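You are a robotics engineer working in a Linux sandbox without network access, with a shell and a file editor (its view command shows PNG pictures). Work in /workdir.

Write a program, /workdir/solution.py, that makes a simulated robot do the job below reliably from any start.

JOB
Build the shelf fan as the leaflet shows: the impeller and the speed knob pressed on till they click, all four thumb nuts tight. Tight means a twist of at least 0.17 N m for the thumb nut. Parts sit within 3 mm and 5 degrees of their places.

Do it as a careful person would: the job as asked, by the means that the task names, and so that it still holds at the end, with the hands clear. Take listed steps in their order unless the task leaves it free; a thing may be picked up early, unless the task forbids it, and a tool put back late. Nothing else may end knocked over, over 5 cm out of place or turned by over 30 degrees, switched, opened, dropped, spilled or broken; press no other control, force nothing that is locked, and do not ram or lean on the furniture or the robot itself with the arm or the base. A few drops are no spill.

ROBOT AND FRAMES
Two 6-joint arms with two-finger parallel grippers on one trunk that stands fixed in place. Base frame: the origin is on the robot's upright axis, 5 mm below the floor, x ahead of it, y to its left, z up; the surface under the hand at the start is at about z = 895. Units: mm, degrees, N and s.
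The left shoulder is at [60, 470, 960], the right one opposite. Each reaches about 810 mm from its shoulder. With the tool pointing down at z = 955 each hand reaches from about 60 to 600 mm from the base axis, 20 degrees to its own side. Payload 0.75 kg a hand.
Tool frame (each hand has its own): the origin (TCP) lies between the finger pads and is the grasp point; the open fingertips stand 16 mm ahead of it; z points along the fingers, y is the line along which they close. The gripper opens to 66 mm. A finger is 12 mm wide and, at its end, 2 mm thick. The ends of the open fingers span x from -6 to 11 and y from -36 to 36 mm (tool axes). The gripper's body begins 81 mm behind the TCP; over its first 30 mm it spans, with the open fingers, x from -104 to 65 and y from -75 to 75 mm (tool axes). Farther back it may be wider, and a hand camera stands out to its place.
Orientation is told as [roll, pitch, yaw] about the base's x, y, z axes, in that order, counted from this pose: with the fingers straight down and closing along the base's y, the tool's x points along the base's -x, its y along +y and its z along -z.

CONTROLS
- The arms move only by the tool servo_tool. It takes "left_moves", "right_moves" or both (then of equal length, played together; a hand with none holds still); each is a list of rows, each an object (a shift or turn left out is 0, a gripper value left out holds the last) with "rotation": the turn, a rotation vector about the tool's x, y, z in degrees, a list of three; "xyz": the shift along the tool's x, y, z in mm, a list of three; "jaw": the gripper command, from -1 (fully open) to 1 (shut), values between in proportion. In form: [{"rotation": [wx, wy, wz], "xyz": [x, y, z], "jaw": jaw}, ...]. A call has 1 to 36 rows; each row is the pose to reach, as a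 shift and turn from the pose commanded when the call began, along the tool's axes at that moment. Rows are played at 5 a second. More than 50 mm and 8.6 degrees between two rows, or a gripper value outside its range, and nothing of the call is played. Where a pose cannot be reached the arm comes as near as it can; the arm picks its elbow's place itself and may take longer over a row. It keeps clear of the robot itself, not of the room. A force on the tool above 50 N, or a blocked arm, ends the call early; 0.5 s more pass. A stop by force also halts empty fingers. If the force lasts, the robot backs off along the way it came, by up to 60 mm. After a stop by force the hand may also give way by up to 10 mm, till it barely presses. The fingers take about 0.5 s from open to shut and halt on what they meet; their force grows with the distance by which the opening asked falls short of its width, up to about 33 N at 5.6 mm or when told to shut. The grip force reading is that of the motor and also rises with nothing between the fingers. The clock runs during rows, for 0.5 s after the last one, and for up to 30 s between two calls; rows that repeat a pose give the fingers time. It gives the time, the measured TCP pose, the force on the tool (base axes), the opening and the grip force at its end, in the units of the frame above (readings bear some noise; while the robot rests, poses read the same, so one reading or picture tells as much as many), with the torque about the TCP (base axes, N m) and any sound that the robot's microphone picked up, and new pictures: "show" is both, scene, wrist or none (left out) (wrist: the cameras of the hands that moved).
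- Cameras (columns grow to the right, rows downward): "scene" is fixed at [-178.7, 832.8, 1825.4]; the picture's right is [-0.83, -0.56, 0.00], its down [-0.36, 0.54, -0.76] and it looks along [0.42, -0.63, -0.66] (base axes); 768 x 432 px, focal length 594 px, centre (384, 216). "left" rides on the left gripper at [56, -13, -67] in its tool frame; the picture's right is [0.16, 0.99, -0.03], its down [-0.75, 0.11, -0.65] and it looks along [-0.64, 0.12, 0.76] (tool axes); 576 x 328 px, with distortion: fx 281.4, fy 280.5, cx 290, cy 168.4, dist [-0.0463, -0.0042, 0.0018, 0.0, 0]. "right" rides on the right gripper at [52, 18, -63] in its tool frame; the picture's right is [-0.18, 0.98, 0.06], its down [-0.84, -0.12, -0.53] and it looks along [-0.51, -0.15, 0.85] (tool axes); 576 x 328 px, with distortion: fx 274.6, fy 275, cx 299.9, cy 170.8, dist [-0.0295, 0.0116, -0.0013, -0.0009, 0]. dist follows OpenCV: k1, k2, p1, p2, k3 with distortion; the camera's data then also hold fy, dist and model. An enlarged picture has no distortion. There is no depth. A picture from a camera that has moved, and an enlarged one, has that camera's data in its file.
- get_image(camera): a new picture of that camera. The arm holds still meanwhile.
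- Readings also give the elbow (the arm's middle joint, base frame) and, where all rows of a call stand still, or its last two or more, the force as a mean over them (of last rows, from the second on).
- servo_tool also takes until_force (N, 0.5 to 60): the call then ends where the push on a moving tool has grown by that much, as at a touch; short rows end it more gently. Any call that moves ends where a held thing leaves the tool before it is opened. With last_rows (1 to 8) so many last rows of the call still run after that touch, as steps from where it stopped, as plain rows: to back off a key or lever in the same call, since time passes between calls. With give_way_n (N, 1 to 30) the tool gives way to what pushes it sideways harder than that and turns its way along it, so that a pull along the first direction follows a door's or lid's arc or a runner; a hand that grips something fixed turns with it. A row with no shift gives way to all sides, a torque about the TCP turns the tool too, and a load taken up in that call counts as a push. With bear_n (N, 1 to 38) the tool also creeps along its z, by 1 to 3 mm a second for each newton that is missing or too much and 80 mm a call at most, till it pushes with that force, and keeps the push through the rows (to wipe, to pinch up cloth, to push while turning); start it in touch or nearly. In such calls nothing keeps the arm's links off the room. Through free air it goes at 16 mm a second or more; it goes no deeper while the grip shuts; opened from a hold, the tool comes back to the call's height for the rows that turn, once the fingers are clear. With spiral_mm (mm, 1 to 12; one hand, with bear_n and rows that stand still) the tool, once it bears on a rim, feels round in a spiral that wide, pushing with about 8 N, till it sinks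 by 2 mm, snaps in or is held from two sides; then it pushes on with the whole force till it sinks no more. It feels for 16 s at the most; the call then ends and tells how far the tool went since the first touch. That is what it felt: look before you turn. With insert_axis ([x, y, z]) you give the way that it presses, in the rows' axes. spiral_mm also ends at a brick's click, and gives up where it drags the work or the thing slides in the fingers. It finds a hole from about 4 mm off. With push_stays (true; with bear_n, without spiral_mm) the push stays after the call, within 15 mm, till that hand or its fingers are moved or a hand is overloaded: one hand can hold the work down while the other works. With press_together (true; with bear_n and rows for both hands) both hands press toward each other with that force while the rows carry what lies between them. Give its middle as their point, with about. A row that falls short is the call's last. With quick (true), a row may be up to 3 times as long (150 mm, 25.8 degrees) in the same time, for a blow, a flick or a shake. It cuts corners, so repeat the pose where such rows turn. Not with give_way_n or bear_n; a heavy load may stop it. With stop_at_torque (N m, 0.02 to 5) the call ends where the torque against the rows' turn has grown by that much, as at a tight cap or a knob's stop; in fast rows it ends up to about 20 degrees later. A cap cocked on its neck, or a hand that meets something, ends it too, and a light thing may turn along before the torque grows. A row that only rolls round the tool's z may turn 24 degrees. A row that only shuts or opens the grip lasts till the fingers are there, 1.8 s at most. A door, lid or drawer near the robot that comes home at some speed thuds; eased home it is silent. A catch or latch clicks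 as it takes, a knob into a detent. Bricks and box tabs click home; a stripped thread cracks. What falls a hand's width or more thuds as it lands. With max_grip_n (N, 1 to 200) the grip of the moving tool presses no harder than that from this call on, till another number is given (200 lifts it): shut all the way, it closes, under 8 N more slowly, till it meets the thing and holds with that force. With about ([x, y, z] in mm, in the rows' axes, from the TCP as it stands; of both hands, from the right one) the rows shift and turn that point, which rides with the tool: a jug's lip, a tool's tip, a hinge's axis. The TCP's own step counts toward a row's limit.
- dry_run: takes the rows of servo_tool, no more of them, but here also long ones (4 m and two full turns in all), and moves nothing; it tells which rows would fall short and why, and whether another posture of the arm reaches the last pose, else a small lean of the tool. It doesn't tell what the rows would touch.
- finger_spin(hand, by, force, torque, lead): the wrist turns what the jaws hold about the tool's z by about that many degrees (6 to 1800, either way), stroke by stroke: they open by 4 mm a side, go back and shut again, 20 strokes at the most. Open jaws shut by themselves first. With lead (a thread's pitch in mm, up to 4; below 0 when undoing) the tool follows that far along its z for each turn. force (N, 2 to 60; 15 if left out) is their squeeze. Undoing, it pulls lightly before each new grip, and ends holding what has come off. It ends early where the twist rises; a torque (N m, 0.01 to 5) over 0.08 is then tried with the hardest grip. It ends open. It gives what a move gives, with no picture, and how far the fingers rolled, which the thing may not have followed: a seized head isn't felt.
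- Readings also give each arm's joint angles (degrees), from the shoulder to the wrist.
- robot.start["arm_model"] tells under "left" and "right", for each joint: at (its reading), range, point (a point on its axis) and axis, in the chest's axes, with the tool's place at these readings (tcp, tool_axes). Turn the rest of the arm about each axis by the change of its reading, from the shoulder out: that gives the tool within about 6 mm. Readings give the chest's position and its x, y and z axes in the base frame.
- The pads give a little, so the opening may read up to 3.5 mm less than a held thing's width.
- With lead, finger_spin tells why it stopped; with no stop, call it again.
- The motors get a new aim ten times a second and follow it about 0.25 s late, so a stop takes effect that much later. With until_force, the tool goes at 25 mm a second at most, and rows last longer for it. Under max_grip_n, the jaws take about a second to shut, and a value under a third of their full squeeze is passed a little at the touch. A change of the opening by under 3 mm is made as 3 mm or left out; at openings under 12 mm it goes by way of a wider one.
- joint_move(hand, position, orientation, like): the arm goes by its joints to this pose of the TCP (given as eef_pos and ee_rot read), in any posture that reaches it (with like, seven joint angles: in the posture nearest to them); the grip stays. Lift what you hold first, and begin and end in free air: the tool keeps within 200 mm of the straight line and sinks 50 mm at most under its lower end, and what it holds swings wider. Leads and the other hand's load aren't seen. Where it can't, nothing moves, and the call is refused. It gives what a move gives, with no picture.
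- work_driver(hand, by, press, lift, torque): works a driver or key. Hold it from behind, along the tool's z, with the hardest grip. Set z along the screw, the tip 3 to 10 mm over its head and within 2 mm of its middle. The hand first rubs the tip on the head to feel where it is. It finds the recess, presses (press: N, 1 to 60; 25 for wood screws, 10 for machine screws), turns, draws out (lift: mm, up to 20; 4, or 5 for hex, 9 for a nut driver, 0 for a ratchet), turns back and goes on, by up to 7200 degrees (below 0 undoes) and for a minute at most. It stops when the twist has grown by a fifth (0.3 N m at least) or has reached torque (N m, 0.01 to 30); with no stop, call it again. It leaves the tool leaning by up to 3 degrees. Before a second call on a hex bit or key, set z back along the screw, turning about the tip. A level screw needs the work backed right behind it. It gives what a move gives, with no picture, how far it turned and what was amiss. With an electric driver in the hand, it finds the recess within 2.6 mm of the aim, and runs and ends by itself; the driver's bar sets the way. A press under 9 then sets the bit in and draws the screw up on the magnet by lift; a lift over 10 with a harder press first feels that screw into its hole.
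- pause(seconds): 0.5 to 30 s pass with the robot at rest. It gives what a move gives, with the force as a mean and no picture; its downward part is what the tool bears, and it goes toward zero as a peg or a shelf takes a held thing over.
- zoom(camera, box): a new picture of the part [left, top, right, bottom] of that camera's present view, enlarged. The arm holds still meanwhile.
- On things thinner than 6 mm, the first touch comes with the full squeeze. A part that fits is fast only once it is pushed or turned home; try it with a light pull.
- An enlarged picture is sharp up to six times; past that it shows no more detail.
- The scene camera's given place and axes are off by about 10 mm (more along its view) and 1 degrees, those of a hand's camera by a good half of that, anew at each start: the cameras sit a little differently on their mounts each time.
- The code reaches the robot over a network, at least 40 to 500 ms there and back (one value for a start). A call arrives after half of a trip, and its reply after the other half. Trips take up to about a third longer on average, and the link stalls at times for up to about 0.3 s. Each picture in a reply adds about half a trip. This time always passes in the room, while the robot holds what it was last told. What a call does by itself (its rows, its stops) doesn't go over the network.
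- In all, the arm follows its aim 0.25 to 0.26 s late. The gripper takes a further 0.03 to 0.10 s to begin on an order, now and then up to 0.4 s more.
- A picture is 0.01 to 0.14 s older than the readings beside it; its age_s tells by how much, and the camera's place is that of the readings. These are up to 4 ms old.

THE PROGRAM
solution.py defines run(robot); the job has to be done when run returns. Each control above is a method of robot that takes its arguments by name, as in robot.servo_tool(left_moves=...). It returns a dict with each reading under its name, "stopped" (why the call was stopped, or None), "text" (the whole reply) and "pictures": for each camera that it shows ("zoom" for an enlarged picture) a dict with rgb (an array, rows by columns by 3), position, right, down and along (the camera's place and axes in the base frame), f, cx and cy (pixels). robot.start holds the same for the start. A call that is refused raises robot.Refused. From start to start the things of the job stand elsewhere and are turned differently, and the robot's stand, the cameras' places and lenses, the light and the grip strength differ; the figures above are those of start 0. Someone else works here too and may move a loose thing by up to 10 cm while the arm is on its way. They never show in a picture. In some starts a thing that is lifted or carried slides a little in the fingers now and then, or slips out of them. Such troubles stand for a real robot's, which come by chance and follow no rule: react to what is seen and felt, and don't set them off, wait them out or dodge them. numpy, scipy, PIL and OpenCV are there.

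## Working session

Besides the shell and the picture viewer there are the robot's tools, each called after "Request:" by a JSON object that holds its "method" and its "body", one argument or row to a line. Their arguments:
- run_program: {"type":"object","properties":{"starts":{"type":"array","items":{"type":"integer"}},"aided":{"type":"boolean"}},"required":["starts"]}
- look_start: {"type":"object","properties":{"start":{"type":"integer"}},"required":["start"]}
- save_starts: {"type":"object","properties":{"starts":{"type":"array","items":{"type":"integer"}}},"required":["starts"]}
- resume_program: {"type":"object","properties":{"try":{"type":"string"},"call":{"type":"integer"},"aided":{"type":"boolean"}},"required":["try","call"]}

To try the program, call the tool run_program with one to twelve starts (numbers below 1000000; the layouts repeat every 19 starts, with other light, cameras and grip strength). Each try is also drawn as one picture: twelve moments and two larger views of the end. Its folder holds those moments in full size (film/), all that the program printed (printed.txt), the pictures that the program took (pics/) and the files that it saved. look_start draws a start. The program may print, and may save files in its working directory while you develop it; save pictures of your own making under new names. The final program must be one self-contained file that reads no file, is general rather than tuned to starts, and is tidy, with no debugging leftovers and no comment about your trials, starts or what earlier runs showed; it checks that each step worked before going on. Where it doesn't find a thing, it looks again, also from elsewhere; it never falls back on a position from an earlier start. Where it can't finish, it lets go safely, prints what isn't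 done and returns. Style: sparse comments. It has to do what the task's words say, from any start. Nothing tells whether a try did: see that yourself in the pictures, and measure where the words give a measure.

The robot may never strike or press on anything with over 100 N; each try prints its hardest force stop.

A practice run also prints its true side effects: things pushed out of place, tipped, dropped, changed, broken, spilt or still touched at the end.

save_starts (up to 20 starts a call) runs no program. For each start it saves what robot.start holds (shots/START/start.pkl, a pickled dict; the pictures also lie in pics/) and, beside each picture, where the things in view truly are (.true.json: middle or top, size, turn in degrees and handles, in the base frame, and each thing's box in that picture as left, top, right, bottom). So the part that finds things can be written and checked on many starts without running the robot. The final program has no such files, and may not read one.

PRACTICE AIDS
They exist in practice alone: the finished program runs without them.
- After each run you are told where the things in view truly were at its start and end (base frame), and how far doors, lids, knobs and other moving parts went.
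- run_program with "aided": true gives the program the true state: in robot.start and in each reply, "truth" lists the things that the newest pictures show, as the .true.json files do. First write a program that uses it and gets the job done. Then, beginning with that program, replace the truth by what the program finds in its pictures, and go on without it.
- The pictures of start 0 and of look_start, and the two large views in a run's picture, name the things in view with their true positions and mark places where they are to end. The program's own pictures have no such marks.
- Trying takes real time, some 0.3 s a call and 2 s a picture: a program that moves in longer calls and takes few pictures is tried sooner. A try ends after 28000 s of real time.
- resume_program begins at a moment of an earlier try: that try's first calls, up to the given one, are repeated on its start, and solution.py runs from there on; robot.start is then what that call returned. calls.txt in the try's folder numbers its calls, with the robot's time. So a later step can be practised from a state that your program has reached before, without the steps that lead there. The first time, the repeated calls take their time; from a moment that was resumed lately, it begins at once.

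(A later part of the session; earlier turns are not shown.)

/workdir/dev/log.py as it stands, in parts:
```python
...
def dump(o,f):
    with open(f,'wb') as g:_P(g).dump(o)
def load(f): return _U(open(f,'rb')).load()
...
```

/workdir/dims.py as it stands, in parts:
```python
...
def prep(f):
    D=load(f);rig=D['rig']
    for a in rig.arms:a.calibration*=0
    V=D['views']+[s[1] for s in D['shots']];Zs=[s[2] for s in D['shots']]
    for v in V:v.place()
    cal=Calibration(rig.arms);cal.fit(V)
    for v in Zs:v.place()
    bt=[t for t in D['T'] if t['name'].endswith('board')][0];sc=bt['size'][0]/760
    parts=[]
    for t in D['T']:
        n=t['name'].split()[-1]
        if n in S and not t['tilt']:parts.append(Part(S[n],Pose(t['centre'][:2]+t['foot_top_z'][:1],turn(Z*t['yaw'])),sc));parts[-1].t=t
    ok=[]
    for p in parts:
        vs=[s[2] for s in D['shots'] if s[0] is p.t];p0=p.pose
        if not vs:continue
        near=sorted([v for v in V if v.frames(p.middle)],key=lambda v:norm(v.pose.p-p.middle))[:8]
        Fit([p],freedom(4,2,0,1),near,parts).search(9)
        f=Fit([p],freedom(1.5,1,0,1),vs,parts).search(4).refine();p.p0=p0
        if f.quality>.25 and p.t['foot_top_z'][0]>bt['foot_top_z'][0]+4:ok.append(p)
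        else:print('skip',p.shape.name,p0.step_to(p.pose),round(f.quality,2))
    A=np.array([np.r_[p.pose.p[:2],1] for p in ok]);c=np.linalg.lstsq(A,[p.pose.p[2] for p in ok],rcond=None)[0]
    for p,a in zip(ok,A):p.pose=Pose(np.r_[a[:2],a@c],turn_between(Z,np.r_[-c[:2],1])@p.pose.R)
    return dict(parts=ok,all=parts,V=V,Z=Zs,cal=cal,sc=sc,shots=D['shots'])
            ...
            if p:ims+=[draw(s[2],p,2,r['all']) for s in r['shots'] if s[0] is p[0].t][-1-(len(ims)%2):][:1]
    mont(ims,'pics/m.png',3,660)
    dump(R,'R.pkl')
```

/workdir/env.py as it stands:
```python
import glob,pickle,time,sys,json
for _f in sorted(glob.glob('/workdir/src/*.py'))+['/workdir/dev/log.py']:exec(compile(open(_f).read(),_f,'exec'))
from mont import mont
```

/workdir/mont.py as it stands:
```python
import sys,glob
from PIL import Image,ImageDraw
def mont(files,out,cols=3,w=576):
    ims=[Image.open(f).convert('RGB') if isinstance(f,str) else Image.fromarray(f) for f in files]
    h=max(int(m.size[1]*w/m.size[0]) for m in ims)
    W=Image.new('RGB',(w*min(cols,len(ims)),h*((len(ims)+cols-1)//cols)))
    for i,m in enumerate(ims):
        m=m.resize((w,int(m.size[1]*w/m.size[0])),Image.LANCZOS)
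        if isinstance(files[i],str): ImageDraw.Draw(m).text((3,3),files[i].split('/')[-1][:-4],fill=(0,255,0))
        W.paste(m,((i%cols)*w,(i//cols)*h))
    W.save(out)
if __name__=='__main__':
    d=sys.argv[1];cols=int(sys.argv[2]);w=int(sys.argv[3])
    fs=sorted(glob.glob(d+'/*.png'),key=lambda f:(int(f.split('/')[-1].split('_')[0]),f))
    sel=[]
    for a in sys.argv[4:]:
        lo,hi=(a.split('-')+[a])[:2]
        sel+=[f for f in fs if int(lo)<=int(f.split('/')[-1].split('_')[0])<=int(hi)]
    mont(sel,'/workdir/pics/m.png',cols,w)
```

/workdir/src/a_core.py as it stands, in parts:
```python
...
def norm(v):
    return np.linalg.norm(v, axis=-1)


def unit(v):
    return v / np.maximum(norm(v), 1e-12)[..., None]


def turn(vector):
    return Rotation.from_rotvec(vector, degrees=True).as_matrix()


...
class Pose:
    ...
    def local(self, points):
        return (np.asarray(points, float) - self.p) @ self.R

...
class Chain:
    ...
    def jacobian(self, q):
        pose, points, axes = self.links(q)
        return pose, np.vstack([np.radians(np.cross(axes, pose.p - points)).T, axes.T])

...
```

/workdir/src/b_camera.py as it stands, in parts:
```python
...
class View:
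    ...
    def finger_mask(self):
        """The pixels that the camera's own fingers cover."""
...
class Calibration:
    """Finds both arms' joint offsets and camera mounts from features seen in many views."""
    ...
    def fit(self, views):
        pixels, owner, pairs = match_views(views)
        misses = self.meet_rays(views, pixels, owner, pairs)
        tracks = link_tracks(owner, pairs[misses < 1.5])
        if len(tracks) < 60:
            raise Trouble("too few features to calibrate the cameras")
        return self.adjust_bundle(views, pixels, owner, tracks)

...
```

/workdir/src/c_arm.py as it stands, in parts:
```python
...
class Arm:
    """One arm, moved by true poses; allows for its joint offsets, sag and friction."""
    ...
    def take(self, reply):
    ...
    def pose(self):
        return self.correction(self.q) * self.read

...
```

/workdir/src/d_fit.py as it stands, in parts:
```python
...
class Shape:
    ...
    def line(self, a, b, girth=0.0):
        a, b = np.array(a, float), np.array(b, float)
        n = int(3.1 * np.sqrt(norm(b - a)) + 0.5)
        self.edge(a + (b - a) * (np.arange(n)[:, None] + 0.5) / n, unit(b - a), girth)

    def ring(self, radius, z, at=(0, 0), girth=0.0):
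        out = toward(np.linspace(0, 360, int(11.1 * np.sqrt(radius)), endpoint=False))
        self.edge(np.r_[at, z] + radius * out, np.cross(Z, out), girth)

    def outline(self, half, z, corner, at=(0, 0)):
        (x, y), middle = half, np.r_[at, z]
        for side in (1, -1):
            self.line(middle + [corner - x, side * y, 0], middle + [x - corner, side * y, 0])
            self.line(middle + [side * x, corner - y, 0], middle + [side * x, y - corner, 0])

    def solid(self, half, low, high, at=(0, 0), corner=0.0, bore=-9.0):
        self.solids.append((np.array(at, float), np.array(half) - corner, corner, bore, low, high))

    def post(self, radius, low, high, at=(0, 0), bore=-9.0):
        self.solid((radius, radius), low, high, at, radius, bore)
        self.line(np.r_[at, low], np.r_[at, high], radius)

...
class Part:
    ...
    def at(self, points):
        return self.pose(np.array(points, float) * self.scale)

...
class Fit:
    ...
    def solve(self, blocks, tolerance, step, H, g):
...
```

Request:
{"method": "run_program", "body": {
  "starts": [19,20,21,22,23,24,25,26,27,28],
  "aided": true
}}

```text
start 19: the program ran to its end; ended at 44 s after 36 calls; force stops 0; side effects: none; picture: runs/011_start19/film.png
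truly, at the start (base frame, mm): fan frame middle [362.0, 34.0, 920.0], turned 171.0 degrees; finger guard middle [559.0, -202.0, 911.0], turned -25.0 degrees; spacer middle [497.0, 309.0, 908.0], turned -65.0 degrees; spacer middle [463.0, 355.0, 908.0], turned -67.0 degrees; spacer middle [623.0, 275.0, 904.0], turned 121.0 degrees; spacer middle [360.0, 378.0, 908.0], turned 135.0 degrees; fan impeller middle [420.0, 208.0, 916.0], turned 80.0 degrees; thumb nut middle [393.0, -197.0, 910.0], turned -109.0 degrees; thumb nut middle [417.0, -105.0, 910.0], turned -45.0 degrees; thumb nut middle [329.0, -139.0, 902.0], turned -83.0 degrees; thumb nut middle [400.0, -284.0, 910.0], turned 51.0 degrees; speed knob middle [512.0, -302.0, 911.0], turned 86.0 degrees; shelf fan kit board middle [477.0, 35.0, 901.0], turned -92.0 degrees; wall plate middle [510.0, 35.0, 933.0], turned -92.0 degrees
truly, at the end (base frame, mm): fan frame middle [362.0, 34.0, 920.0], turned 171.0 degrees; finger guard middle [559.0, -202.0, 911.0], turned -25.0 degrees; spacer middle [497.0, 309.0, 908.0], turned -65.0 degrees; spacer middle [463.0, 355.0, 908.0], turned -67.0 degrees; spacer middle [623.0, 275.0, 904.0], turned 121.0 degrees; spacer middle [360.0, 378.0, 908.0], turned 135.0 degrees; fan impeller middle [420.0, 208.0, 916.0], turned 80.0 degrees; thumb nut middle [393.0, -197.0, 910.0], turned -109.0 degrees; thumb nut middle [417.0, -105.0, 910.0], turned -45.0 degrees; thumb nut middle [329.0, -139.0, 902.0], turned -83.0 degrees; thumb nut middle [400.0, -284.0, 910.0], turned 51.0 degrees; speed knob middle [512.0, -302.0, 911.0], turned 86.0 degrees; wall plate middle [510.0, 35.0, 933.0], turned -92.0 degrees; shelf fan kit board middle [477.0, 35.0, 901.0],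 turned -92.0 degrees; fan leaflet middle [773.0, -12.0, 1028.0], turned -92.0 degrees
truly, parts that move: misting bottle trigger turns from 0 (shut) to 20 (open) degrees: -0 at the start, -0 to -0 on the way, -0 at the end

start 20: the program ran to its end; ended at 30 s after 36 calls; force stops 0; side effects: none; picture: runs/011_start20/film.png
truly, at the start (base frame, mm): fan frame middle [469.0, 222.0, 909.0], turned -79.0 degrees; finger guard middle [457.0, -156.0, 899.0], turned -16.0 degrees; spacer middle [289.0, 319.0, 896.0], turned 148.0 degrees; spacer middle [485.0, 366.0, 896.0], turned -30.0 degrees; spacer middle [492.0, 334.0, 896.0], turned -110.0 degrees; spacer middle [316.0, 445.0, 888.0], turned 162.0 degrees; fan impeller middle [331.0, 238.0, 905.0], turned -134.0 degrees; thumb nut middle [362.0, -171.0, 897.0], turned -37.0 degrees; thumb nut middle [334.0, -123.0, 897.0], turned 85.0 degrees; thumb nut middle [382.0, -239.0, 897.0], turned 145.0 degrees; thumb nut middle [293.0, -244.0, 897.0], turned -13.0 degrees; speed knob middle [528.0, -310.0, 899.0], turned -177.0 degrees; shelf fan kit board middle [415.0, 37.0, 889.0], turned -87.0 degrees; wall plate middle [449.0, 38.0, 922.0], turned -87.0 degrees; misting bottle trigger middle [567.0, 603.0, 1067.0], turned to -0.0 degrees (shut 0.0, open 20.0); misting bottle middle [537.0, 607.0, 997.0], turned 173.0 degrees
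truly, at the end (base frame, mm): fan frame middle [469.0, 222.0, 909.0], turned -79.0 degrees; finger guard middle [457.0, -156.0, 899.0], turned -16.0 degrees; spacer middle [289.0, 319.0, 896.0], turned 148.0 degrees; spacer middle [485.0, 366.0, 896.0], turned -30.0 degrees; spacer middle [492.0, 334.0, 896.0], turned -110.0 degrees; spacer middle [316.0, 445.0, 888.0], turned 162.0 degrees; fan impeller middle [331.0, 238.0, 905.0], turned -134.0 degrees; thumb nut middle [362.0, -171.0, 897.0], turned -37.0 degrees; thumb nut middle [334.0, -123.0, 897.0], turned 85.0 degrees; thumb nut middle [382.0, -239.0, 897.0], turned 145.0 degrees; thumb nut middle [293.0, -244.0, 897.0], turned -13.0 degrees; speed knob middle [528.0, -310.0, 899.0], turned -177.0 degrees; wall plate middle [449.0, 38.0, 922.0], turned -87.0 degrees; shelf fan kit board middle [415.0, 37.0, 889.0], turned -87.0 degrees; fan leaflet middle [686.0, 92.0, 1015.0], turned -91.0 degrees; misting bottle middle [537.0, 607.0, 997.0], turned 173.0 degrees
truly, parts that move: misting bottle trigger turns from 0 (shut) to 20 (open) degrees: -0 at the start, -0 to -0 on the way, -0 at the end

start 21: the program ran to its end; ended at 33 s after 36 calls; force stops 0; side effects: none; picture: runs/011_start21/film.png
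truly, at the start (base frame, mm): fan frame middle [531.0, 107.0, 925.0], turned 97.0 degrees; finger guard middle [485.0, -273.0, 915.0], turned 79.0 degrees; spacer middle [519.0, 188.0, 912.0], turned 60.0 degrees; spacer middle [564.0, 241.0, 912.0], turned -148.0 degrees; spacer middle [328.0, 279.0, 904.0], turned 161.0 degrees; spacer middle [529.0, 258.0, 912.0], turned -74.0 degrees; fan impeller middle [387.0, 108.0, 921.0], turned -105.0 degrees; thumb nut middle [347.0, -310.0, 913.0], turned -65.0 degrees; thumb nut middle [375.0, -275.0, 913.0], turned 29.0 degrees; thumb nut middle [339.0, -269.0, 913.0], turned 12.0 degrees; thumb nut middle [533.0, -435.0, 913.0], turned 20.0 degrees; speed knob middle [373.0, -404.0, 915.0], turned -117.0 degrees; shelf fan kit board middle [440.0, -89.0, 905.0], turned -96.0 degrees; wall plate middle [474.0, -92.0, 938.0], turned -96.0 degrees
truly, at the end (base frame, mm): fan frame middle [531.0, 107.0, 925.0], turned 97.0 degrees; finger guard middle [485.0, -273.0, 915.0], turned 79.0 degrees; spacer middle [519.0, 188.0, 912.0], turned 60.0 degrees; spacer middle [564.0, 241.0, 912.0], turned -148.0 degrees; spacer middle [328.0, 279.0, 904.0], turned 161.0 degrees; spacer middle [529.0, 258.0, 912.0], turned -74.0 degrees; fan impeller middle [387.0, 108.0, 921.0], turned -105.0 degrees; thumb nut middle [347.0, -310.0, 913.0], turned -65.0 degrees; thumb nut middle [375.0, -275.0, 913.0], turned 29.0 degrees; thumb nut middle [339.0, -269.0, 913.0], turned 12.0 degrees; speed knob middle [373.0, -404.0, 915.0], turned -117.0 degrees; wall plate middle [474.0, -92.0, 938.0], turned -96.0 degrees; shelf fan kit board middle [440.0, -89.0, 905.0], turned -96.0 degrees; fan leaflet middle [752.0, -86.0, 1031.0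], turned -113.0 degrees; misting bottle middle [645.0, 457.0, 1013.0], turned 164.0 degrees; seed cloth middle [490.0, 613.0, 907.0], its own corners [[359.0, 741.0, 896.0], [338.0, 534.0, 901.0], [627.0, 498.0, 899.0], [643.0, 677.0, 903.0]], 59% lying open

start 22: the program ran to its end; ended at 30 s after 36 calls; force stops 0; side effects: none; picture: runs/011_start22/film.png
truly, at the start (base frame, mm): fan frame middle [517.0, 151.0, 924.0], turned 94.0 degrees; finger guard middle [540.0, -213.0, 914.0], turned -94.0 degrees; spacer middle [570.0, 251.0, 911.0], turned 153.0 degrees; spacer middle [565.0, 304.0, 911.0], turned -82.0 degrees; spacer middle [428.0, 277.0, 911.0], turned 132.0 degrees; spacer middle [473.0, 385.0, 904.0], turned -54.0 degrees; fan impeller middle [396.0, 137.0, 920.0], turned 59.0 degrees; thumb nut middle [393.0, -187.0, 913.0], turned 153.0 degrees; thumb nut middle [418.0, -348.0, 913.0], turned -83.0 degrees; thumb nut middle [399.0, -214.0, 913.0], turned 103.0 degrees; thumb nut middle [473.0, -338.0, 913.0], turned 76.0 degrees; speed knob middle [442.0, -195.0, 914.0], turned 23.0 degrees; shelf fan kit board middle [490.0, -29.0, 904.0], turned -84.0 degrees; wall plate middle [523.0, -25.0, 937.0], turned -84.0 degrees
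truly, at the end (base frame, mm): fan frame middle [517.0, 151.0, 924.0], turned 94.0 degrees; finger guard middle [540.0, -213.0, 914.0], turned -94.0 degrees; spacer middle [570.0, 251.0, 911.0], turned 153.0 degrees; spacer middle [565.0, 304.0, 911.0], turned -82.0 degrees; spacer middle [428.0, 277.0, 911.0], turned 132.0 degrees; spacer middle [473.0, 385.0, 904.0], turned -54.0 degrees; fan impeller middle [396.0, 137.0, 920.0], turned 59.0 degrees; thumb nut middle [393.0, -187.0, 913.0], turned 153.0 degrees; thumb nut middle [418.0, -348.0, 913.0], turned -83.0 degrees; thumb nut middle [399.0, -214.0, 913.0], turned 103.0 degrees; thumb nut middle [473.0, -338.0, 913.0], turned 76.0 degrees; speed knob middle [442.0, -195.0, 914.0], turned 23.0 degrees; wall plate middle [523.0, -25.0, 937.0], turned -84.0 degrees; shelf fan kit board middle [490.0, -29.0, 904.0], turned -84.0 degrees; misting bottle middle [576.0, 548.0, 1012.0], turned 176.0 degrees; fan leaflet middle [806.0, -11.0, 1031.0], turned -80.0 degrees
truly, parts that move: misting bottle trigger turns from 0 (shut) to 20 (open) degrees: -0 at the start, -0 to -0 on the way, -0 at the end

start 23: the program ran to its end; ended at 39 s after 36 calls; force stops 0; side effects: none; picture: runs/011_start23/film.png
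truly, at the start (base frame, mm): fan frame middle [470.0, 205.0, 908.0], turned 90.0 degrees; finger guard middle [425.0, -203.0, 898.0], turned 162.0 degrees; spacer middle [433.0, 330.0, 895.0], turned -135.0 degrees; spacer middle [299.0, 410.0, 888.0], turned -89.0 degrees; spacer middle [259.0, 320.0, 888.0], turned 173.0 degrees; spacer middle [456.0, 364.0, 895.0], turned 144.0 degrees; fan impeller middle [339.0, 190.0, 904.0], turned 92.0 degrees; thumb nut middle [257.0, -350.0, 889.0], turned -30.0 degrees; thumb nut middle [303.0, -219.0, 897.0], turned 48.0 degrees; thumb nut middle [295.0, -256.0, 897.0], turned -98.0 degrees; speed knob middle [485.0, -309.0, 898.0], turned 14.0 degrees; shelf fan kit board middle [399.0, 24.0, 888.0], turned -91.0 degrees; wall plate middle [432.0, 24.0, 921.0], turned -91.0 degrees
truly, at the end (base frame, mm): fan frame middle [470.0, 205.0, 908.0], turned 90.0 degrees; finger guard middle [425.0, -203.0, 898.0], turned 162.0 degrees; spacer middle [433.0, 330.0, 895.0], turned -135.0 degrees; spacer middle [299.0, 410.0, 888.0], turned -89.0 degrees; spacer middle [259.0, 320.0, 888.0], turned 173.0 degrees; spacer middle [456.0, 364.0, 895.0], turned 144.0 degrees; fan impeller middle [339.0, 190.0, 904.0], turned 92.0 degrees; thumb nut middle [257.0, -350.0, 889.0], turned -30.0 degrees; thumb nut middle [516.0, -148.0, 897.0], turned -72.0 degrees; thumb nut middle [303.0, -219.0, 897.0], turned 48.0 degrees; thumb nut middle [295.0, -256.0, 897.0], turned -98.0 degrees; speed knob middle [485.0, -309.0, 898.0], turned 14.0 degrees; wall plate middle [432.0, 24.0, 921.0], turned -91.0 degrees; shelf fan kit board middle [399.0, 24.0, 888.0], turned -91.0 degrees; fan leaflet middle [708.0, 34.0, 1015.0],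 turned -75.0 degrees; misting bottle middle [555.0, 586.0, 997.0], turned 169.0 degrees
truly, parts that move: misting bottle trigger turns from 0 (shut) to 20 (open) degrees: -0 at the start, -0 to -0 on the way, -0 at the end

start 24: the program ran to its end; ended at 31 s after 36 calls; force stops 0; side effects: none; picture: runs/011_start24/film.png
truly, at the start (base frame, mm): fan frame middle [603.0, 164.0, 917.0], turned 75.0 degrees; finger guard middle [526.0, -245.0, 907.0], turned 89.0 degrees; spacer middle [590.0, 261.0, 904.0], turned 19.0 degrees; spacer middle [530.0, 359.0, 897.0], turned -14.0 degrees; spacer middle [400.0, 278.0, 899.0], turned -92.0 degrees; spacer middle [618.0, 316.0, 904.0], turned -100.0 degrees; fan impeller middle [475.0, 184.0, 913.0], turned 123.0 degrees; thumb nut middle [408.0, -208.0, 906.0], turned -71.0 degrees; thumb nut middle [382.0, -130.0, 906.0], turned 126.0 degrees; thumb nut middle [385.0, -239.0, 906.0], turned 169.0 degrees; thumb nut middle [569.0, -390.0, 906.0], turned 93.0 degrees; speed knob middle [480.0, -350.0, 907.0], turned 172.0 degrees; shelf fan kit board middle [522.0, -27.0, 897.0], turned -96.0 degrees; wall plate middle [556.0, -30.0, 931.0], turned -96.0 degrees
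truly, at the end (base frame, mm): fan frame middle [603.0, 164.0, 917.0], turned 75.0 degrees; finger guard middle [526.0, -245.0, 907.0], turned 89.0 degrees; spacer middle [590.0, 261.0, 904.0], turned 19.0 degrees; spacer middle [530.0, 359.0, 897.0], turned -14.0 degrees; spacer middle [400.0, 278.0, 899.0], turned -92.0 degrees; spacer middle [618.0, 316.0, 904.0], turned -100.0 degrees; fan impeller middle [475.0, 184.0, 913.0], turned 123.0 degrees; thumb nut middle [408.0, -208.0, 906.0], turned -71.0 degrees; thumb nut middle [382.0, -130.0, 906.0], turned 126.0 degrees; thumb nut middle [385.0, -239.0, 906.0], turned 169.0 degrees; thumb nut middle [569.0, -390.0, 906.0], turned 93.0 degrees; speed knob middle [480.0, -350.0, 907.0], turned 172.0 degrees; wall plate middle [556.0, -30.0, 931.0], turned -96.0 degrees; shelf fan kit board middle [522.0, -27.0, 897.0], turned -96.0 degrees; fan leaflet middle [801.0, -157.0, 1024.0], turned -96.0 degrees
truly, parts that move: misting bottle trigger turns from 0 (shut) to 20 (open) degrees: -0 at the start, -0 to -0 on the way, -0 at the end

start 25: the program ran to its end; ended at 31 s after 36 calls; force stops 0; side effects: none; picture: runs/011_start25/film.png
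truly, at the start (base frame, mm): fan frame middle [511.0, 282.0, 921.0], turned 77.0 degrees; finger guard middle [542.0, -179.0, 911.0], turned 96.0 degrees; spacer middle [456.0, 390.0, 908.0], turned 109.0 degrees; spacer middle [554.0, 370.0, 908.0], turned 126.0 degrees; spacer middle [497.0, 396.0, 908.0], turned -107.0 degrees; spacer middle [305.0, 427.0, 908.0], turned -103.0 degrees; fan impeller middle [371.0, 279.0, 917.0], turned 52.0 degrees; thumb nut middle [359.0, -47.0, 910.0], turned 128.0 degrees; thumb nut middle [328.0, -108.0, 910.0], turned -57.0 degrees; thumb nut middle [321.0, -221.0, 910.0], turned 34.0 degrees; thumb nut middle [381.0, -251.0, 910.0], turned 105.0 degrees; speed knob middle [541.0, -271.0, 911.0], turned 157.0 degrees; shelf fan kit board middle [446.0, 75.0, 901.0], turned -88.0 degrees; wall plate middle [480.0, 76.0, 935.0], turned -88.0 degrees
truly, at the end (base frame, mm): fan frame middle [511.0, 282.0, 921.0], turned 77.0 degrees; finger guard middle [542.0, -179.0, 911.0], turned 96.0 degrees; spacer middle [456.0, 390.0, 908.0], turned 109.0 degrees; spacer middle [554.0, 370.0, 908.0], turned 126.0 degrees; spacer middle [497.0, 396.0, 908.0], turned -107.0 degrees; spacer middle [305.0, 427.0, 908.0], turned -103.0 degrees; fan impeller middle [371.0, 279.0, 917.0], turned 52.0 degrees; thumb nut middle [359.0, -47.0, 910.0], turned 128.0 degrees; thumb nut middle [328.0, -108.0, 910.0], turned -57.0 degrees; thumb nut middle [321.0, -221.0, 910.0], turned 34.0 degrees; thumb nut middle [381.0, -251.0, 910.0], turned 105.0 degrees; speed knob middle [541.0, -271.0, 911.0], turned 157.0 degrees; wall plate middle [480.0, 76.0, 935.0], turned -88.0 degrees; shelf fan kit board middle [446.0, 75.0, 901.0],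 turned -88.0 degrees; fan leaflet middle [736.0, 7.0, 1027.0], turned -88.0 degrees; misting bottle middle [575.0, 643.0, 1009.0], turned 172.0 degrees

start 26: the program ran to its end; ended at 33 s after 36 calls; force stops 0; side effects: none; picture: runs/011_start26/film.png
truly, at the start (base frame, mm): fan frame middle [538.0, 15.0, 916.0], turned 6.0 degrees; finger guard middle [537.0, -383.0, 906.0], turned 8.0 degrees; spacer middle [545.0, 137.0, 903.0], turned 15.0 degrees; spacer middle [467.0, 243.0, 895.0], turned -132.0 degrees; spacer middle [553.0, 108.0, 903.0], turned 179.0 degrees; spacer middle [533.0, 186.0, 903.0], turned -50.0 degrees; fan impeller middle [404.0, 25.0, 912.0], turned -44.0 degrees; thumb nut middle [353.0, -307.0, 905.0], turned 123.0 degrees; thumb nut middle [326.0, -338.0, 905.0], turned -178.0 degrees; thumb nut middle [355.0, -481.0, 905.0], turned -159.0 degrees; thumb nut middle [450.0, -499.0, 905.0], turned 20.0 degrees; speed knob middle [448.0, -383.0, 906.0], turned -53.0 degrees; shelf fan kit board middle [474.0, -169.0, 896.0], turned -96.0 degrees; wall plate middle [509.0, -173.0, 930.0], turned -96.0 degrees
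truly, at the end (base frame, mm): fan frame middle [538.0, 15.0, 916.0], turned 6.0 degrees; finger guard middle [537.0, -383.0, 906.0], turned 8.0 degrees; spacer middle [545.0, 137.0, 903.0], turned 15.0 degrees; spacer middle [467.0, 243.0, 895.0], turned -132.0 degrees; spacer middle [553.0, 108.0, 903.0], turned 179.0 degrees; spacer middle [533.0, 186.0, 903.0], turned -50.0 degrees; fan impeller middle [404.0, 25.0, 912.0], turned -44.0 degrees; thumb nut middle [353.0, -307.0, 905.0], turned 123.0 degrees; thumb nut middle [326.0, -338.0, 905.0], turned -178.0 degrees; thumb nut middle [355.0, -481.0, 905.0], turned -159.0 degrees; thumb nut middle [450.0, -499.0, 905.0], turned 20.0 degrees; wall plate middle [509.0, -173.0, 930.0], turned -96.0 degrees; shelf fan kit board middle [474.0, -169.0, 896.0], turned -96.0 degrees; fan leaflet middle [744.0, -301.0, 1022.0], turned -100.0 degrees; seed cloth middle [528.0, 532.0, 897.0], its own corners [[398.0, 661.0, 887.0], [375.0, 454.0, 891.0], [664.0, 417.0, 890.0], [681.0, 595.0, 894.0]], 59% lying open; misting bottle middle [682.0, 375.0, 1004.0], turned 164.0 degrees
truly, parts that move: misting bottle trigger turns from 0 (shut) to 20 (open) degrees: -0 at the start, -0 to -0 on the way, -0 at the end

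start 27: the program ran to its end; ended at 38 s after 36 calls; force stops 0; side effects: none; picture: runs/011_start27/film.png
truly, at the start (base frame, mm): fan frame middle [508.0, 127.0, 905.0], turned -179.0 degrees; finger guard middle [568.0, -244.0, 896.0], turned -85.0 degrees; spacer middle [593.0, 195.0, 886.0], turned 97.0 degrees; spacer middle [315.0, 308.0, 886.0], turned -109.0 degrees; spacer middle [324.0, 184.0, 893.0], turned 92.0 degrees; spacer middle [380.0, 294.0, 886.0], turned -160.0 degrees; fan impeller middle [389.0, 97.0, 902.0], turned 34.0 degrees; thumb nut middle [378.0, -279.0, 895.0], turned -21.0 degrees; thumb nut middle [446.0, -269.0, 895.0], turned -176.0 degrees; thumb nut middle [517.0, -381.0, 895.0], turned 141.0 degrees; thumb nut middle [602.0, -371.0, 895.0], turned -44.0 degrees; speed knob middle [398.0, -323.0, 896.0], turned -57.0 degrees; shelf fan kit board middle [475.0, -80.0, 886.0], turned -84.0 degrees; wall plate middle [507.0, -76.0, 919.0], turned -84.0 degrees
truly, at the end (base frame, mm): fan frame middle [508.0, 127.0, 905.0], turned -179.0 degrees; finger guard middle [568.0, -244.0, 896.0], turned -85.0 degrees; spacer middle [593.0, 195.0, 886.0], turned 97.0 degrees; spacer middle [315.0, 308.0, 886.0], turned -109.0 degrees; spacer middle [324.0, 184.0, 893.0], turned 92.0 degrees; spacer middle [380.0, 294.0, 886.0], turned -160.0 degrees; fan impeller middle [389.0, 97.0, 902.0], turned 34.0 degrees; thumb nut middle [378.0, -279.0, 895.0], turned -21.0 degrees; thumb nut middle [446.0, -269.0, 895.0], turned -176.0 degrees; thumb nut middle [602.0, -371.0, 895.0], turned -44.0 degrees; speed knob middle [398.0, -323.0, 896.0], turned -57.0 degrees; wall plate middle [507.0, -76.0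, 919.0], turned -84.0 degrees; shelf fan kit board middle [475.0, -80.0, 886.0], turned -84.0 degrees; misting bottle middle [563.0, 496.0, 995.0], turned 176.0 degrees; fan leaflet middle [777.0, -57.0, 1013.0], turned -84.0 degrees; misting bottle trigger middle [593.0, 494.0, 1065.0], turned to -0.0 degrees (shut 0.0, open 20.0)
truly, parts that move: misting bottle trigger turns from 0 (shut) to 20 (open) degrees: -0 at the start, -0 to -0 on the way, -0 at the end

start 28: the program ran to its end; ended at 39 s after 36 calls; force stops 0; side effects: none; picture: runs/011_start28/film.png
truly, at the start (base frame, mm): fan frame middle [558.0, 106.0, 913.0], turned 90.0 degrees; finger guard middle [590.0, -266.0, 904.0], turned 83.0 degrees; spacer middle [592.0, 221.0, 901.0], turned 164.0 degrees; spacer middle [374.0, 322.0, 894.0], turned 128.0 degrees; spacer middle [569.0, 196.0, 901.0], turned 56.0 degrees; spacer middle [418.0, 295.0, 894.0], turned -132.0 degrees; fan impeller middle [423.0, 69.0, 910.0], turned 16.0 degrees; thumb nut middle [650.0, -394.0, 903.0], turned -5.0 degrees; thumb nut middle [386.0, -337.0, 896.0], turned -104.0 degrees; thumb nut middle [502.0, -330.0, 903.0], turned -167.0 degrees; thumb nut middle [579.0, -422.0, 903.0], turned 50.0 degrees; speed knob middle [432.0, -271.0, 904.0], turned 47.0 degrees; shelf fan kit board middle [508.0, -84.0, 894.0], turned -85.0 degrees; wall plate middle [540.0, -81.0, 927.0], turned -85.0 degrees
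truly, at the end (base frame, mm): fan frame middle [558.0, 106.0, 913.0], turned 90.0 degrees; finger guard middle [590.0, -266.0, 904.0], turned 83.0 degrees; spacer middle [592.0, 221.0, 901.0], turned 164.0 degrees; spacer middle [374.0, 322.0, 894.0], turned 128.0 degrees; spacer middle [569.0, 196.0, 901.0], turned 56.0 degrees; spacer middle [418.0, 295.0, 894.0], turned -132.0 degrees; fan impeller middle [423.0, 69.0, 910.0], turned 16.0 degrees; thumb nut middle [650.0, -394.0, 903.0], turned -5.0 degrees; thumb nut middle [386.0, -337.0, 896.0], turned -104.0 degrees; thumb nut middle [502.0, -330.0, 903.0], turned -167.0 degrees; thumb nut middle [579.0, -422.0, 903.0], turned 50.0 degrees; speed knob middle [432.0, -271.0, 904.0], turned 47.0 degrees; wall plate middle [540.0, -81.0, 927.0], turned -85.0 degrees; shelf fan kit board middle [508.0, -84.0, 894.0], turned -85.0 degrees; fan leaflet middle [796.0, -142.0, 1021.0], turned -84.0 degrees; misting bottle middle [610.0, 490.0, 1002.0], turned 175.0 degrees
truly, parts that move: misting bottle trigger turns from 0 (shut) to 20 (open) degrees: -0 at the start, -0 to -0 on the way, -0 at the end
```

```bash
cd /workdir && cat > src/e_shapes.py <<'E'


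# ---------------------------------------------------------------- the kit's parts, at full size

CORNERS = 52.5 * np.array([(1, 1), (1, -1), (-1, 1), (-1, -1)])
FAN, SHAFT = np.array([-34.85, 0]), np.array([73.3, 0])
PLATE_TOP, STUD_TOP, BOX_TOP, SHAFT_TOP, MOTOR_TOP, EYE_TOP = 2.4, 66.4, 26.0, 38.6, 24.5, 3.5
BOARD_THICKNESS = 8.0
PLATE, SPACER, FRAME, IMPELLER, GUARD, NUT, KNOB = map(Shape, (
    "wall plate", "spacer", "frame", "impeller", "guard", "thumb nut", "speed knob"))


def draw_shapes():
    PLATE.solid((104.6, 69.6), 0, PLATE_TOP, corner=1)
    PLATE.outline((104.85, 69.9), PLATE_TOP, 22)
    PLATE.solid((22.3, 31.7), PLATE_TOP, BOX_TOP - 0.3, SHAFT, 2)
    PLATE.outline((22.6, 32), BOX_TOP - 0.15, 3, SHAFT)
    PLATE.post(2.93, BOX_TOP, SHAFT_TOP - 1, SHAFT)
    for side in (1, -1):
        PLATE.ring(2.92, PLATE_TOP, (73.15, 52.1 * side))
    for corner in CORNERS:
        PLATE.post(2.33, PLATE_TOP, STUD_TOP - 1.5, FAN + corner)
        PLATE.ring(1.1, STUD_TOP, FAN + corner)

    SPACER.post(8.9, 0.1, 11.9, bore=4.2)
    for radius, z in ((8.9, 0.1), (8.8, 11.9), (4.13, 12), (2.85, 10.9), (4.13, 0)):
        SPACER.ring(radius, z)

    FRAME.solid((59.8, 59.8), 0.5, 37.5, corner=6, bore=57)
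    FRAME.outline((60.1, 60.1), 37.5, 7)
    FRAME.outline((60, 60), 0.1, 7)
    FRAME.post(15.25, 5.7, 22.1)
    for radius, z in ((56.85, 37.9), (56.9, 0), (15.5, 22.1), (13, MOTOR_TOP), (15.3, 5.7)):
        FRAME.ring(radius, z)

    IMPELLER.solid((54, 54), 0, 19, corner=54)
    IMPELLER.post(20.5, 21, 28.6)
    for radius, z in ((20.5, 28.6), (19.1, 30.1), (20.65, 20.3)):
        IMPELLER.ring(radius, z)

    GUARD.post(13.6, 3, 15.7)
    GUARD.ring(13.6, 15.7)
    GUARD.ring(12.45, 17.15)
    for wire in (27.65, 42.85, 58.05):
        GUARD.ring(wire - 1, 2.6)
        GUARD.ring(wire + 1, 2.6)
    for corner in CORNERS:
        FRAME.ring(3.07, 38, corner)
        GUARD.solid((7.7, 7.7), 0, EYE_TOP - 0.2, corner, 7.7, 3.3)
        GUARD.ring(7.7, EYE_TOP, corner)
        GUARD.ring(3.08, EYE_TOP, corner)
        out = unit(np.r_[corner, 0])
        for side in (3 * np.cross(Z, out), 3 * np.cross(out, Z)):
            FRAME.line(23 * out + side + 3.7 * Z, 54 * out + side + 3.7 * Z)
            GUARD.line(15 * out + side + 3 * Z, 65 * out + side + 3 * Z)

    NUT.post(12.35, 5, 15, bore=2.7)
    for radius, z in ((12.15, 5), (12.15, 15), (2.62, 15)):
        NUT.ring(radius, z)

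    KNOB.post(11.35, 0, 15.7)
    for radius, z in ((11.35, 0), (11.25, 15.7), (9.85, 17.2)):
        KNOB.ring(radius, z)


draw_shapes()
E
cat > src/f_find.py <<'E'


# ---------------------------------------------------------------- finding the parts

class Chart:
    """The pictures laid onto level planes over the bench."""

    CELL = 1.5

    def __init__(self, views, low=(190, -640), high=(740, 640)):
        self.views, self.low = views, np.array(low, float)
        self.grid = np.stack(np.meshgrid(*[np.arange(a, b, self.CELL) for a, b in zip(low, high)], indexing="ij"), -1)
        self.pictures = [np.dstack([v.rgb, np.uint8(255) * ~v.finger_mask()]) for v in views]

    def place(self, cell, z):
        return np.r_[self.grid[tuple(cell)], z]

    def laid(self, z):
        """Each picture on the plane at this height, and the weight of each of its cells."""
        size = self.grid.shape[1::-1]
        coarse = np.dstack([self.grid, np.full(self.grid.shape[:2], z)])[4::8, 4::8]
        for view, picture in zip(self.views, self.pictures):
            K = np.array([[view.f, 0, view.centre[0]], [0, view.f, view.centre[1]], [0, 0, 1]])
            H = K @ view.pose.R.T @ np.c_[self.CELL * Y, self.CELL * X, np.r_[self.low, z] - view.pose.p]
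            flat = cv2.warpPerspective(picture, H, size, flags=cv2.INTER_LINEAR | cv2.WARP_INVERSE_MAP)
            sharpness = view.f * (view.pose.p[2] - z) / norm(coarse - view.pose.p) ** 2
            weight = np.clip(2 * sharpness - 0.3, 0, 1) * (view.pose.local(coarse)[..., 2] > 30)
            valid = cv2.erode(flat[..., 3], np.ones((5, 5))) == 255
            yield flat[..., :3].astype(np.float32), cv2.resize(weight.astype(np.float32), size) * valid

    def mean(self, z, measure):
        total, weights = 0, 0.5
        for rgb, weight in self.laid(z):
            total, weights = total + measure(rgb) * weight, weights + weight
        return total / weights

    def edges(self, z):
        """Edge strength as a complex number whose angle is twice that of the edge's normal."""
        def measure(rgb):
            gx, gy = cv2.Sobel(rgb, -1, 0, 1, scale=1 / 8), cv2.Sobel(rgb, -1, 1, 0, scale=1 / 8)
            field = (gx * gx - gy * gy) @ np.ones(3, np.float32) + 2j * ((gx * gy) @ np.ones(3, np.float32))
            return field / (np.abs(field) + 60)
        return self.mean(z, measure)

    def likeness(self, edges, shape, scale, yaw, low, high):
        """How well the shape's level edges between two heights fit the field, at every place."""
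        samples = shape.edges[(shape.edges[:, 2] > low) & (shape.edges[:, 2] < high) & (shape.edges[:, 6] == 0)]
        points, tangents = samples[:, :3] @ turn(Z * yaw).T * scale, samples[:, 3:6] @ turn(Z * yaw).T
        cells = np.round(points[:, :2] / self.CELL).astype(int)
        pattern = np.zeros(2 * np.abs(cells).max(0) + 1, np.complex64)
        np.add.at(pattern, tuple((cells + np.abs(cells).max(0)).T), -(tangents[:, 0] + 1j * tangents[:, 1]) ** 2)
        return sum(cv2.filter2D(part(edges), -1, part(pattern), borderType=cv2.BORDER_CONSTANT)
                   for part in (np.real, np.imag)) / len(samples)

    def peaks(self, score, least, most):
        cells = np.argwhere((score == maximum_filter(score, 13)) & (score > least))
        return cells[np.argsort(-score[tuple(cells.T)])[:most]]


def blue(rgb):
    return np.clip((rgb[..., 2] - np.maximum(rgb[..., 0], rgb[..., 1])) / (rgb[..., 2] + 20) * 6 - 0.7, 0, 1)


def warm(rgb):
    return np.clip((rgb[..., 0] + rgb[..., 1] - 2 * rgb[..., 2]) / (rgb[..., 0] + rgb[..., 1] + 40) * 7 - 2, 0, 1)
E
cat > prep.py <<'E'
exec(open('env.py').read())
for f in sys.argv[1:]:
    D=load(f);rig=D['rig']
    for a in rig.arms:a.calibration*=0
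    for v in D['views']:v.place()
    cal=Calibration(rig.arms);P=cal.fit(D['views']);D['cal']=cal;D['P']=P;D.pop('shots',0)
    st=f.split('start')[1].split('/')[0];dump(D,f'sv/{st}.pkl');print(st,len(P),np.sqrt(np.diag(np.linalg.inv(cal.prior)))[[10,11,12,26,27,28]])
E
mkdir -p sv; python3 prep.py runs/011_*/data.pkl runs/010_*/data.pkl
cat > t.py <<'E'
exec(open('env.py').read())
ims=[]
for st in (0,18,24):
    D=load(f'sv/{st}.pkl');z=[t for t in D['T'] if t['name']=='wall plate'][0]['foot_top_z'][0]
    t=time.time();c=Chart(D['views']);print(time.time()-t);E=c.edges(z+2.5);print(time.time()-t)
    b,w=c.mean(z+8,blue),c.mean(z+12,warm)
    ims+=[np.repeat((np.abs(E)*300).clip(0,255).astype(np.uint8)[::-1,::-1,None],3,2),(np.dstack([w,np.abs(c.edges(z+15)),b])*255).astype(np.uint8)[::-1,::-1]]
mont(ims,'pics/m.png',2,854)
E
python3 t.py
```

```text
19 468 [0.41 0.43 0.44 0.37 0.37 0.4 ]
20 352 [0.4  0.36 0.38 0.38 0.45 0.47]
21 381 [0.39 0.46 0.41 0.44 0.46 0.47]
22 362 [0.41 0.43 0.44 0.39 0.41 0.38]
23 402 [0.41 0.38 0.41 0.33 0.42 0.38]
24 370 [0.43 0.35 0.36 0.42 0.4  0.39]
25 487 [0.42 0.39 0.4  0.35 0.36 0.4 ]
26 213 [0.54 0.64 0.55 0.39 0.38 0.4 ]
27 358 [0.41 0.44 0.41 0.47 0.46 0.42]
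28 309 [0.45 0.45 0.49 0.39 0.42 0.45]
0 355 [0.46 0.48 0.44 0.42 0.43 0.44]
18 386 [0.37 0.34 0.38 0.4  0.37 0.37]
5 390 [0.42 0.43 0.38 0.44 0.39 0.37]
7 159 [0.53 0.56 0.55 0.5  0.54 0.47]
0.42953944206237793
0.6185412406921387
0.4311497211456299
0.6026630401611328
0.4262888431549072
0.6102614402770996
```

View /workdir/pics/m.png

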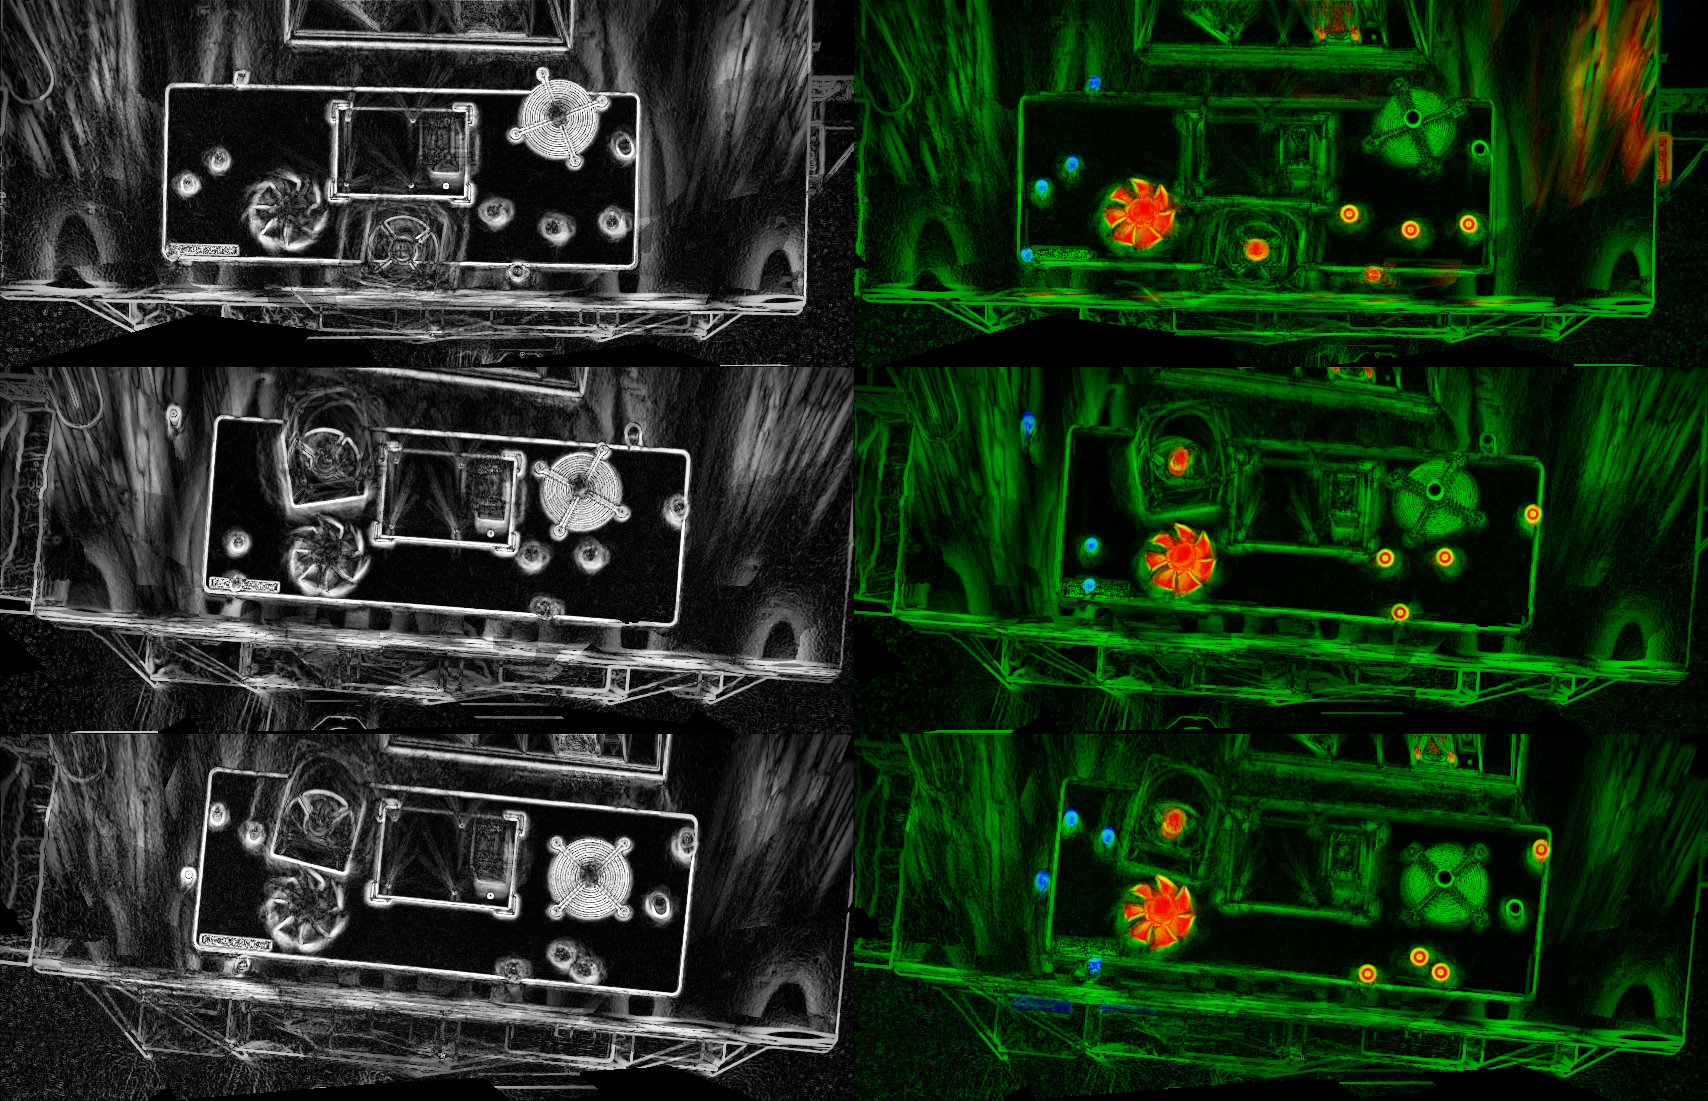

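```bash
cd /workdir && cat > t.py <<'E'
exec(open('env.py').read())
for f in sorted(glob.glob('runs/010_*/log.pkl')):
    st,log=pickle.load(open(f,'rb'))
    for side in('left','right'):
        a=Arm(None,st,side);aim=a.read;E=[];T=[];G=[];S=[]
        for n,k,d in log:
            if n!='servo_tool' or side+'_moves' not in k:continue
            if 'out of reach' in d['text']:break
            rows=k[side+'_moves'];ps=[aim*Pose(r['xyz'],turn(r['rotation'])) for r in rows];aim=ps[-1];a.take(d)
            q=a.chain.solve(aim,a.q)
            if q is None or len(ps)<4:continue
            q0=a.chain.solve(ps[-3],a.q)
            if q0 is None:continue
            pose,J=a.chain.jacobian(a.q);tau=np.degrees(J[:3]).T/1000@a.force+J[3:].T@a.torque
            E.append(q-a.q);T.append(tau);S.append(q-q0)
        E,T,S=map(np.array,(E,T,S))
        print(f[8:16],side,len(E),'K',np.array([np.polyfit(E[:,j],T[:,j],1)[0] for j in range(6)])*57.3,'r',np.array([np.corrcoef(E[:,j],T[:,j])[0,1] for j in range(6)]))
        print('     e+',np.array([np.median(E[S[:,j]>.7,j]) for j in range(6)]),'e-',np.array([np.median(E[S[:,j]<-.7,j]) for j in range(6)]),'t+',np.array([np.median(T[S[:,j]>.7,j]) for j in range(6)]),'t-',np.array([np.median(T[S[:,j]<-.7,j]) for j in range(6)]))
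print(a.chain.low,a.chain.high,a.chain.axes)
E
python3 t.py 2>&1 | grep -v -i warn | head -32
```

```text
  return _methods._mean(a, axis=axis, dtype=dtype,
  ret = ret.dtype.type(ret / rcount)
_start0/ left 28 K [-15.25   7.35 -38.39   2.44  -0.78  -3.12] r [-0.31  0.16 -0.44  0.12 -0.01 -0.58]
     e+ [0.14 0.25 0.4  0.04 0.39 0.44] e- [-0.25 -0.82 -0.7  -0.28 -0.2  -0.18] t+ [-0.13 -0.56 -0.89  0.09  0.06 -0.01] t- [ 0.2  -0.18  1.18 -0.04 -0.37  0.05]
_start0/ right 28 K [ -5.53  -4.89 -49.22  -5.81   1.57  -3.07] r [-0.12 -0.08 -0.52 -0.31  0.01 -0.51]
     e+ [ 0.38  0.7  -0.09 -0.78  0.44  0.59] e- [ 0.25  0.04 -1.54 -0.88 -0.    0.29] t+ [ 0.13 -0.54 -0.8   0.14 -0.58 -0.04] t- [ 0.03 -0.15  1.41 -0.07 -0.08  0.03]
_start14 left 27 K [ -9.52  -9.62 -47.86  -2.61 -21.68  -3.56] r [-0.21 -0.16 -0.39 -0.18 -0.19 -0.7 ]
     e+ [ 0.11  0.42  0.35 -0.07  0.38  0.22] e- [-0.36 -0.67 -0.87 -0.37 -0.18 -0.25] t+ [ 0.07 -0.6  -0.87  0.05  0.6  -0.05] t- [ 0.13 -0.12  1.19 -0.08 -0.31  0.04]
_start14 right 13 K [  -4.15   27.12 -129.26    2.59   56.79   -2.83] r [-0.2   0.75 -0.89  0.09  0.39 -0.62]
     e+ [-0.15  0.26  0.06  1.15  0.48 -0.19] e- [-1.01 -0.72 -1.28  1.65 -0.33 -1.  ] t+ [ 0.05  0.69 -1.3  -0.07 -0.25 -0.02] t- [ 0.   -0.21  1.54  0.05 -0.84  0.04]
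_start15 left 28 K [-19.97   9.16 -60.98   3.66  27.04  -3.16] r [-0.53  0.16 -0.65  0.1   0.25 -0.58]
     e+ [-0.14 -0.07 -0.27  1.34  0.46 -0.31] e- [-1.31 -0.6  -1.18  1.31 -0.3  -1.04] t+ [-0.08 -0.55 -0.81  0.12  0.04 -0.03] t- [ 0.31 -0.18  0.82 -0.11 -0.27  0.07]
_start15 right 27 K [ -11.41   -0.38 -117.11   -5.81  -47.45   -5.03] r [-0.27 -0.01 -0.74 -0.32 -0.32 -0.61]
     e+ [ 0.34  0.38  0.12 -0.89  0.52  0.58] e- [ 0.11 -0.52 -0.84 -0.73 -0.08  0.33] t+ [ 0.06 -0.69 -0.86  0.12 -0.3  -0.03] t- [ 0.08 -0.13  1.05  0.08 -0.17  0.01]
_start18 left 27 K [-18.36   7.06 -80.48  -2.29  24.01  -2.92] r [-0.35  0.15 -0.68 -0.1   0.18 -0.61]
     e+ [0.23 0.28 0.38 0.13 0.72 0.23] e- [-0.52 -0.62   nan -0.35 -0.34 -0.44] t+ [-0.04 -0.55 -1.2  -0.13 -0.72 -0.01] t- [ 0.01 -0.26   nan -0.1  -0.66  0.06]
_start18 right 28 K [-13.33   1.78 -88.61  -3.81  18.49  -2.91] r [-0.23  0.03 -0.78 -0.27  0.14 -0.58]
     e+ [ 0.18  0.42  0.15 -1.26  0.37  0.84] e- [ 0.38 -0.35 -1.19 -0.92 -0.17  0.63] t+ [-0.03 -0.58 -0.83  0.11 -0.57 -0.03] t- [ 0.35 -0.28  0.88  0.02 -0.25  0.01]
_start5/ left 27 K [-19.45  -0.22 -95.46   6.79   4.56  -3.23] r [-0.39 -0.   -0.7   0.35  0.03 -0.61]
     e+ [ 0.5   0.39  0.26 -0.21  0.28  0.53] e- [-0.   -0.5   0.85 -0.68 -0.12 -0.1 ] t+ [-0.13 -0.71 -1.16  0.08 -0.5  -0.02] t- [ 0.21 -0.25  2.15 -0.11 -0.35  0.04]
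_start5/ right 28 K [  1.93  -2.44 -74.48  -6.63  29.65  -2.33] r [ 0.04 -0.05 -0.83 -0.46  0.29 -0.47]
     e+ [ 0.41  0.59 -0.   -1.3   0.63  0.88] e- [ 0.23 -0.02 -1.34 -0.67 -0.07  0.81] t+ [-0.07 -0.68 -0.86  0.1  -0.55 -0.04] t- [ 0.17  0.02  0.94  0.05 -0.18  0.02]
_start7/ left 28 K [ -0.52   2.91 -85.89  -3.68  24.7   -3.41] r [-0.01  0.06 -0.7  -0.15  0.18 -0.57]
     e+ [ 0.39  0.54  0.17 -0.44  0.5   0.57] e- [ 0.34 -0.25 -1.54 -0.56 -0.2   0.16] t+ [ 0.17 -0.75 -1.05  0.09 -0.6  -0.04] t- [ 0.22 -0.21  1.15 -0.12 -0.63  0.04]
_start7/ right 28 K [  -9.42   -3.34 -105.59   -6.76   11.77   -3.04] r [-0.22 -0.07 -0.75 -0.32  0.09 -0.63]
     e+ [ 0.38  0.26  0.23 -0.64  0.5   0.72] e- [-0.15 -0.52 -0.87 -0.37 -0.19 -0.04] t+ [ 0.18 -0.41 -0.59  0.08 -0.18 -0.03] t- [ 0.13 -0.12  0.8   0.02 -0.08  0.02]
[-175. -104.    2. -175. -105. -175.] [175.  70. 178. 175. 126. 175.] [[ 0.    0.    1.  ]
 [-0.75  0.66  0.  ]
 [-0.75  0.66  0.  ]
 [ 0.62  0.71  0.33]
 [-0.75  0.66  0.  ]
 [-0.01 -0.01 -1.  ]]
```

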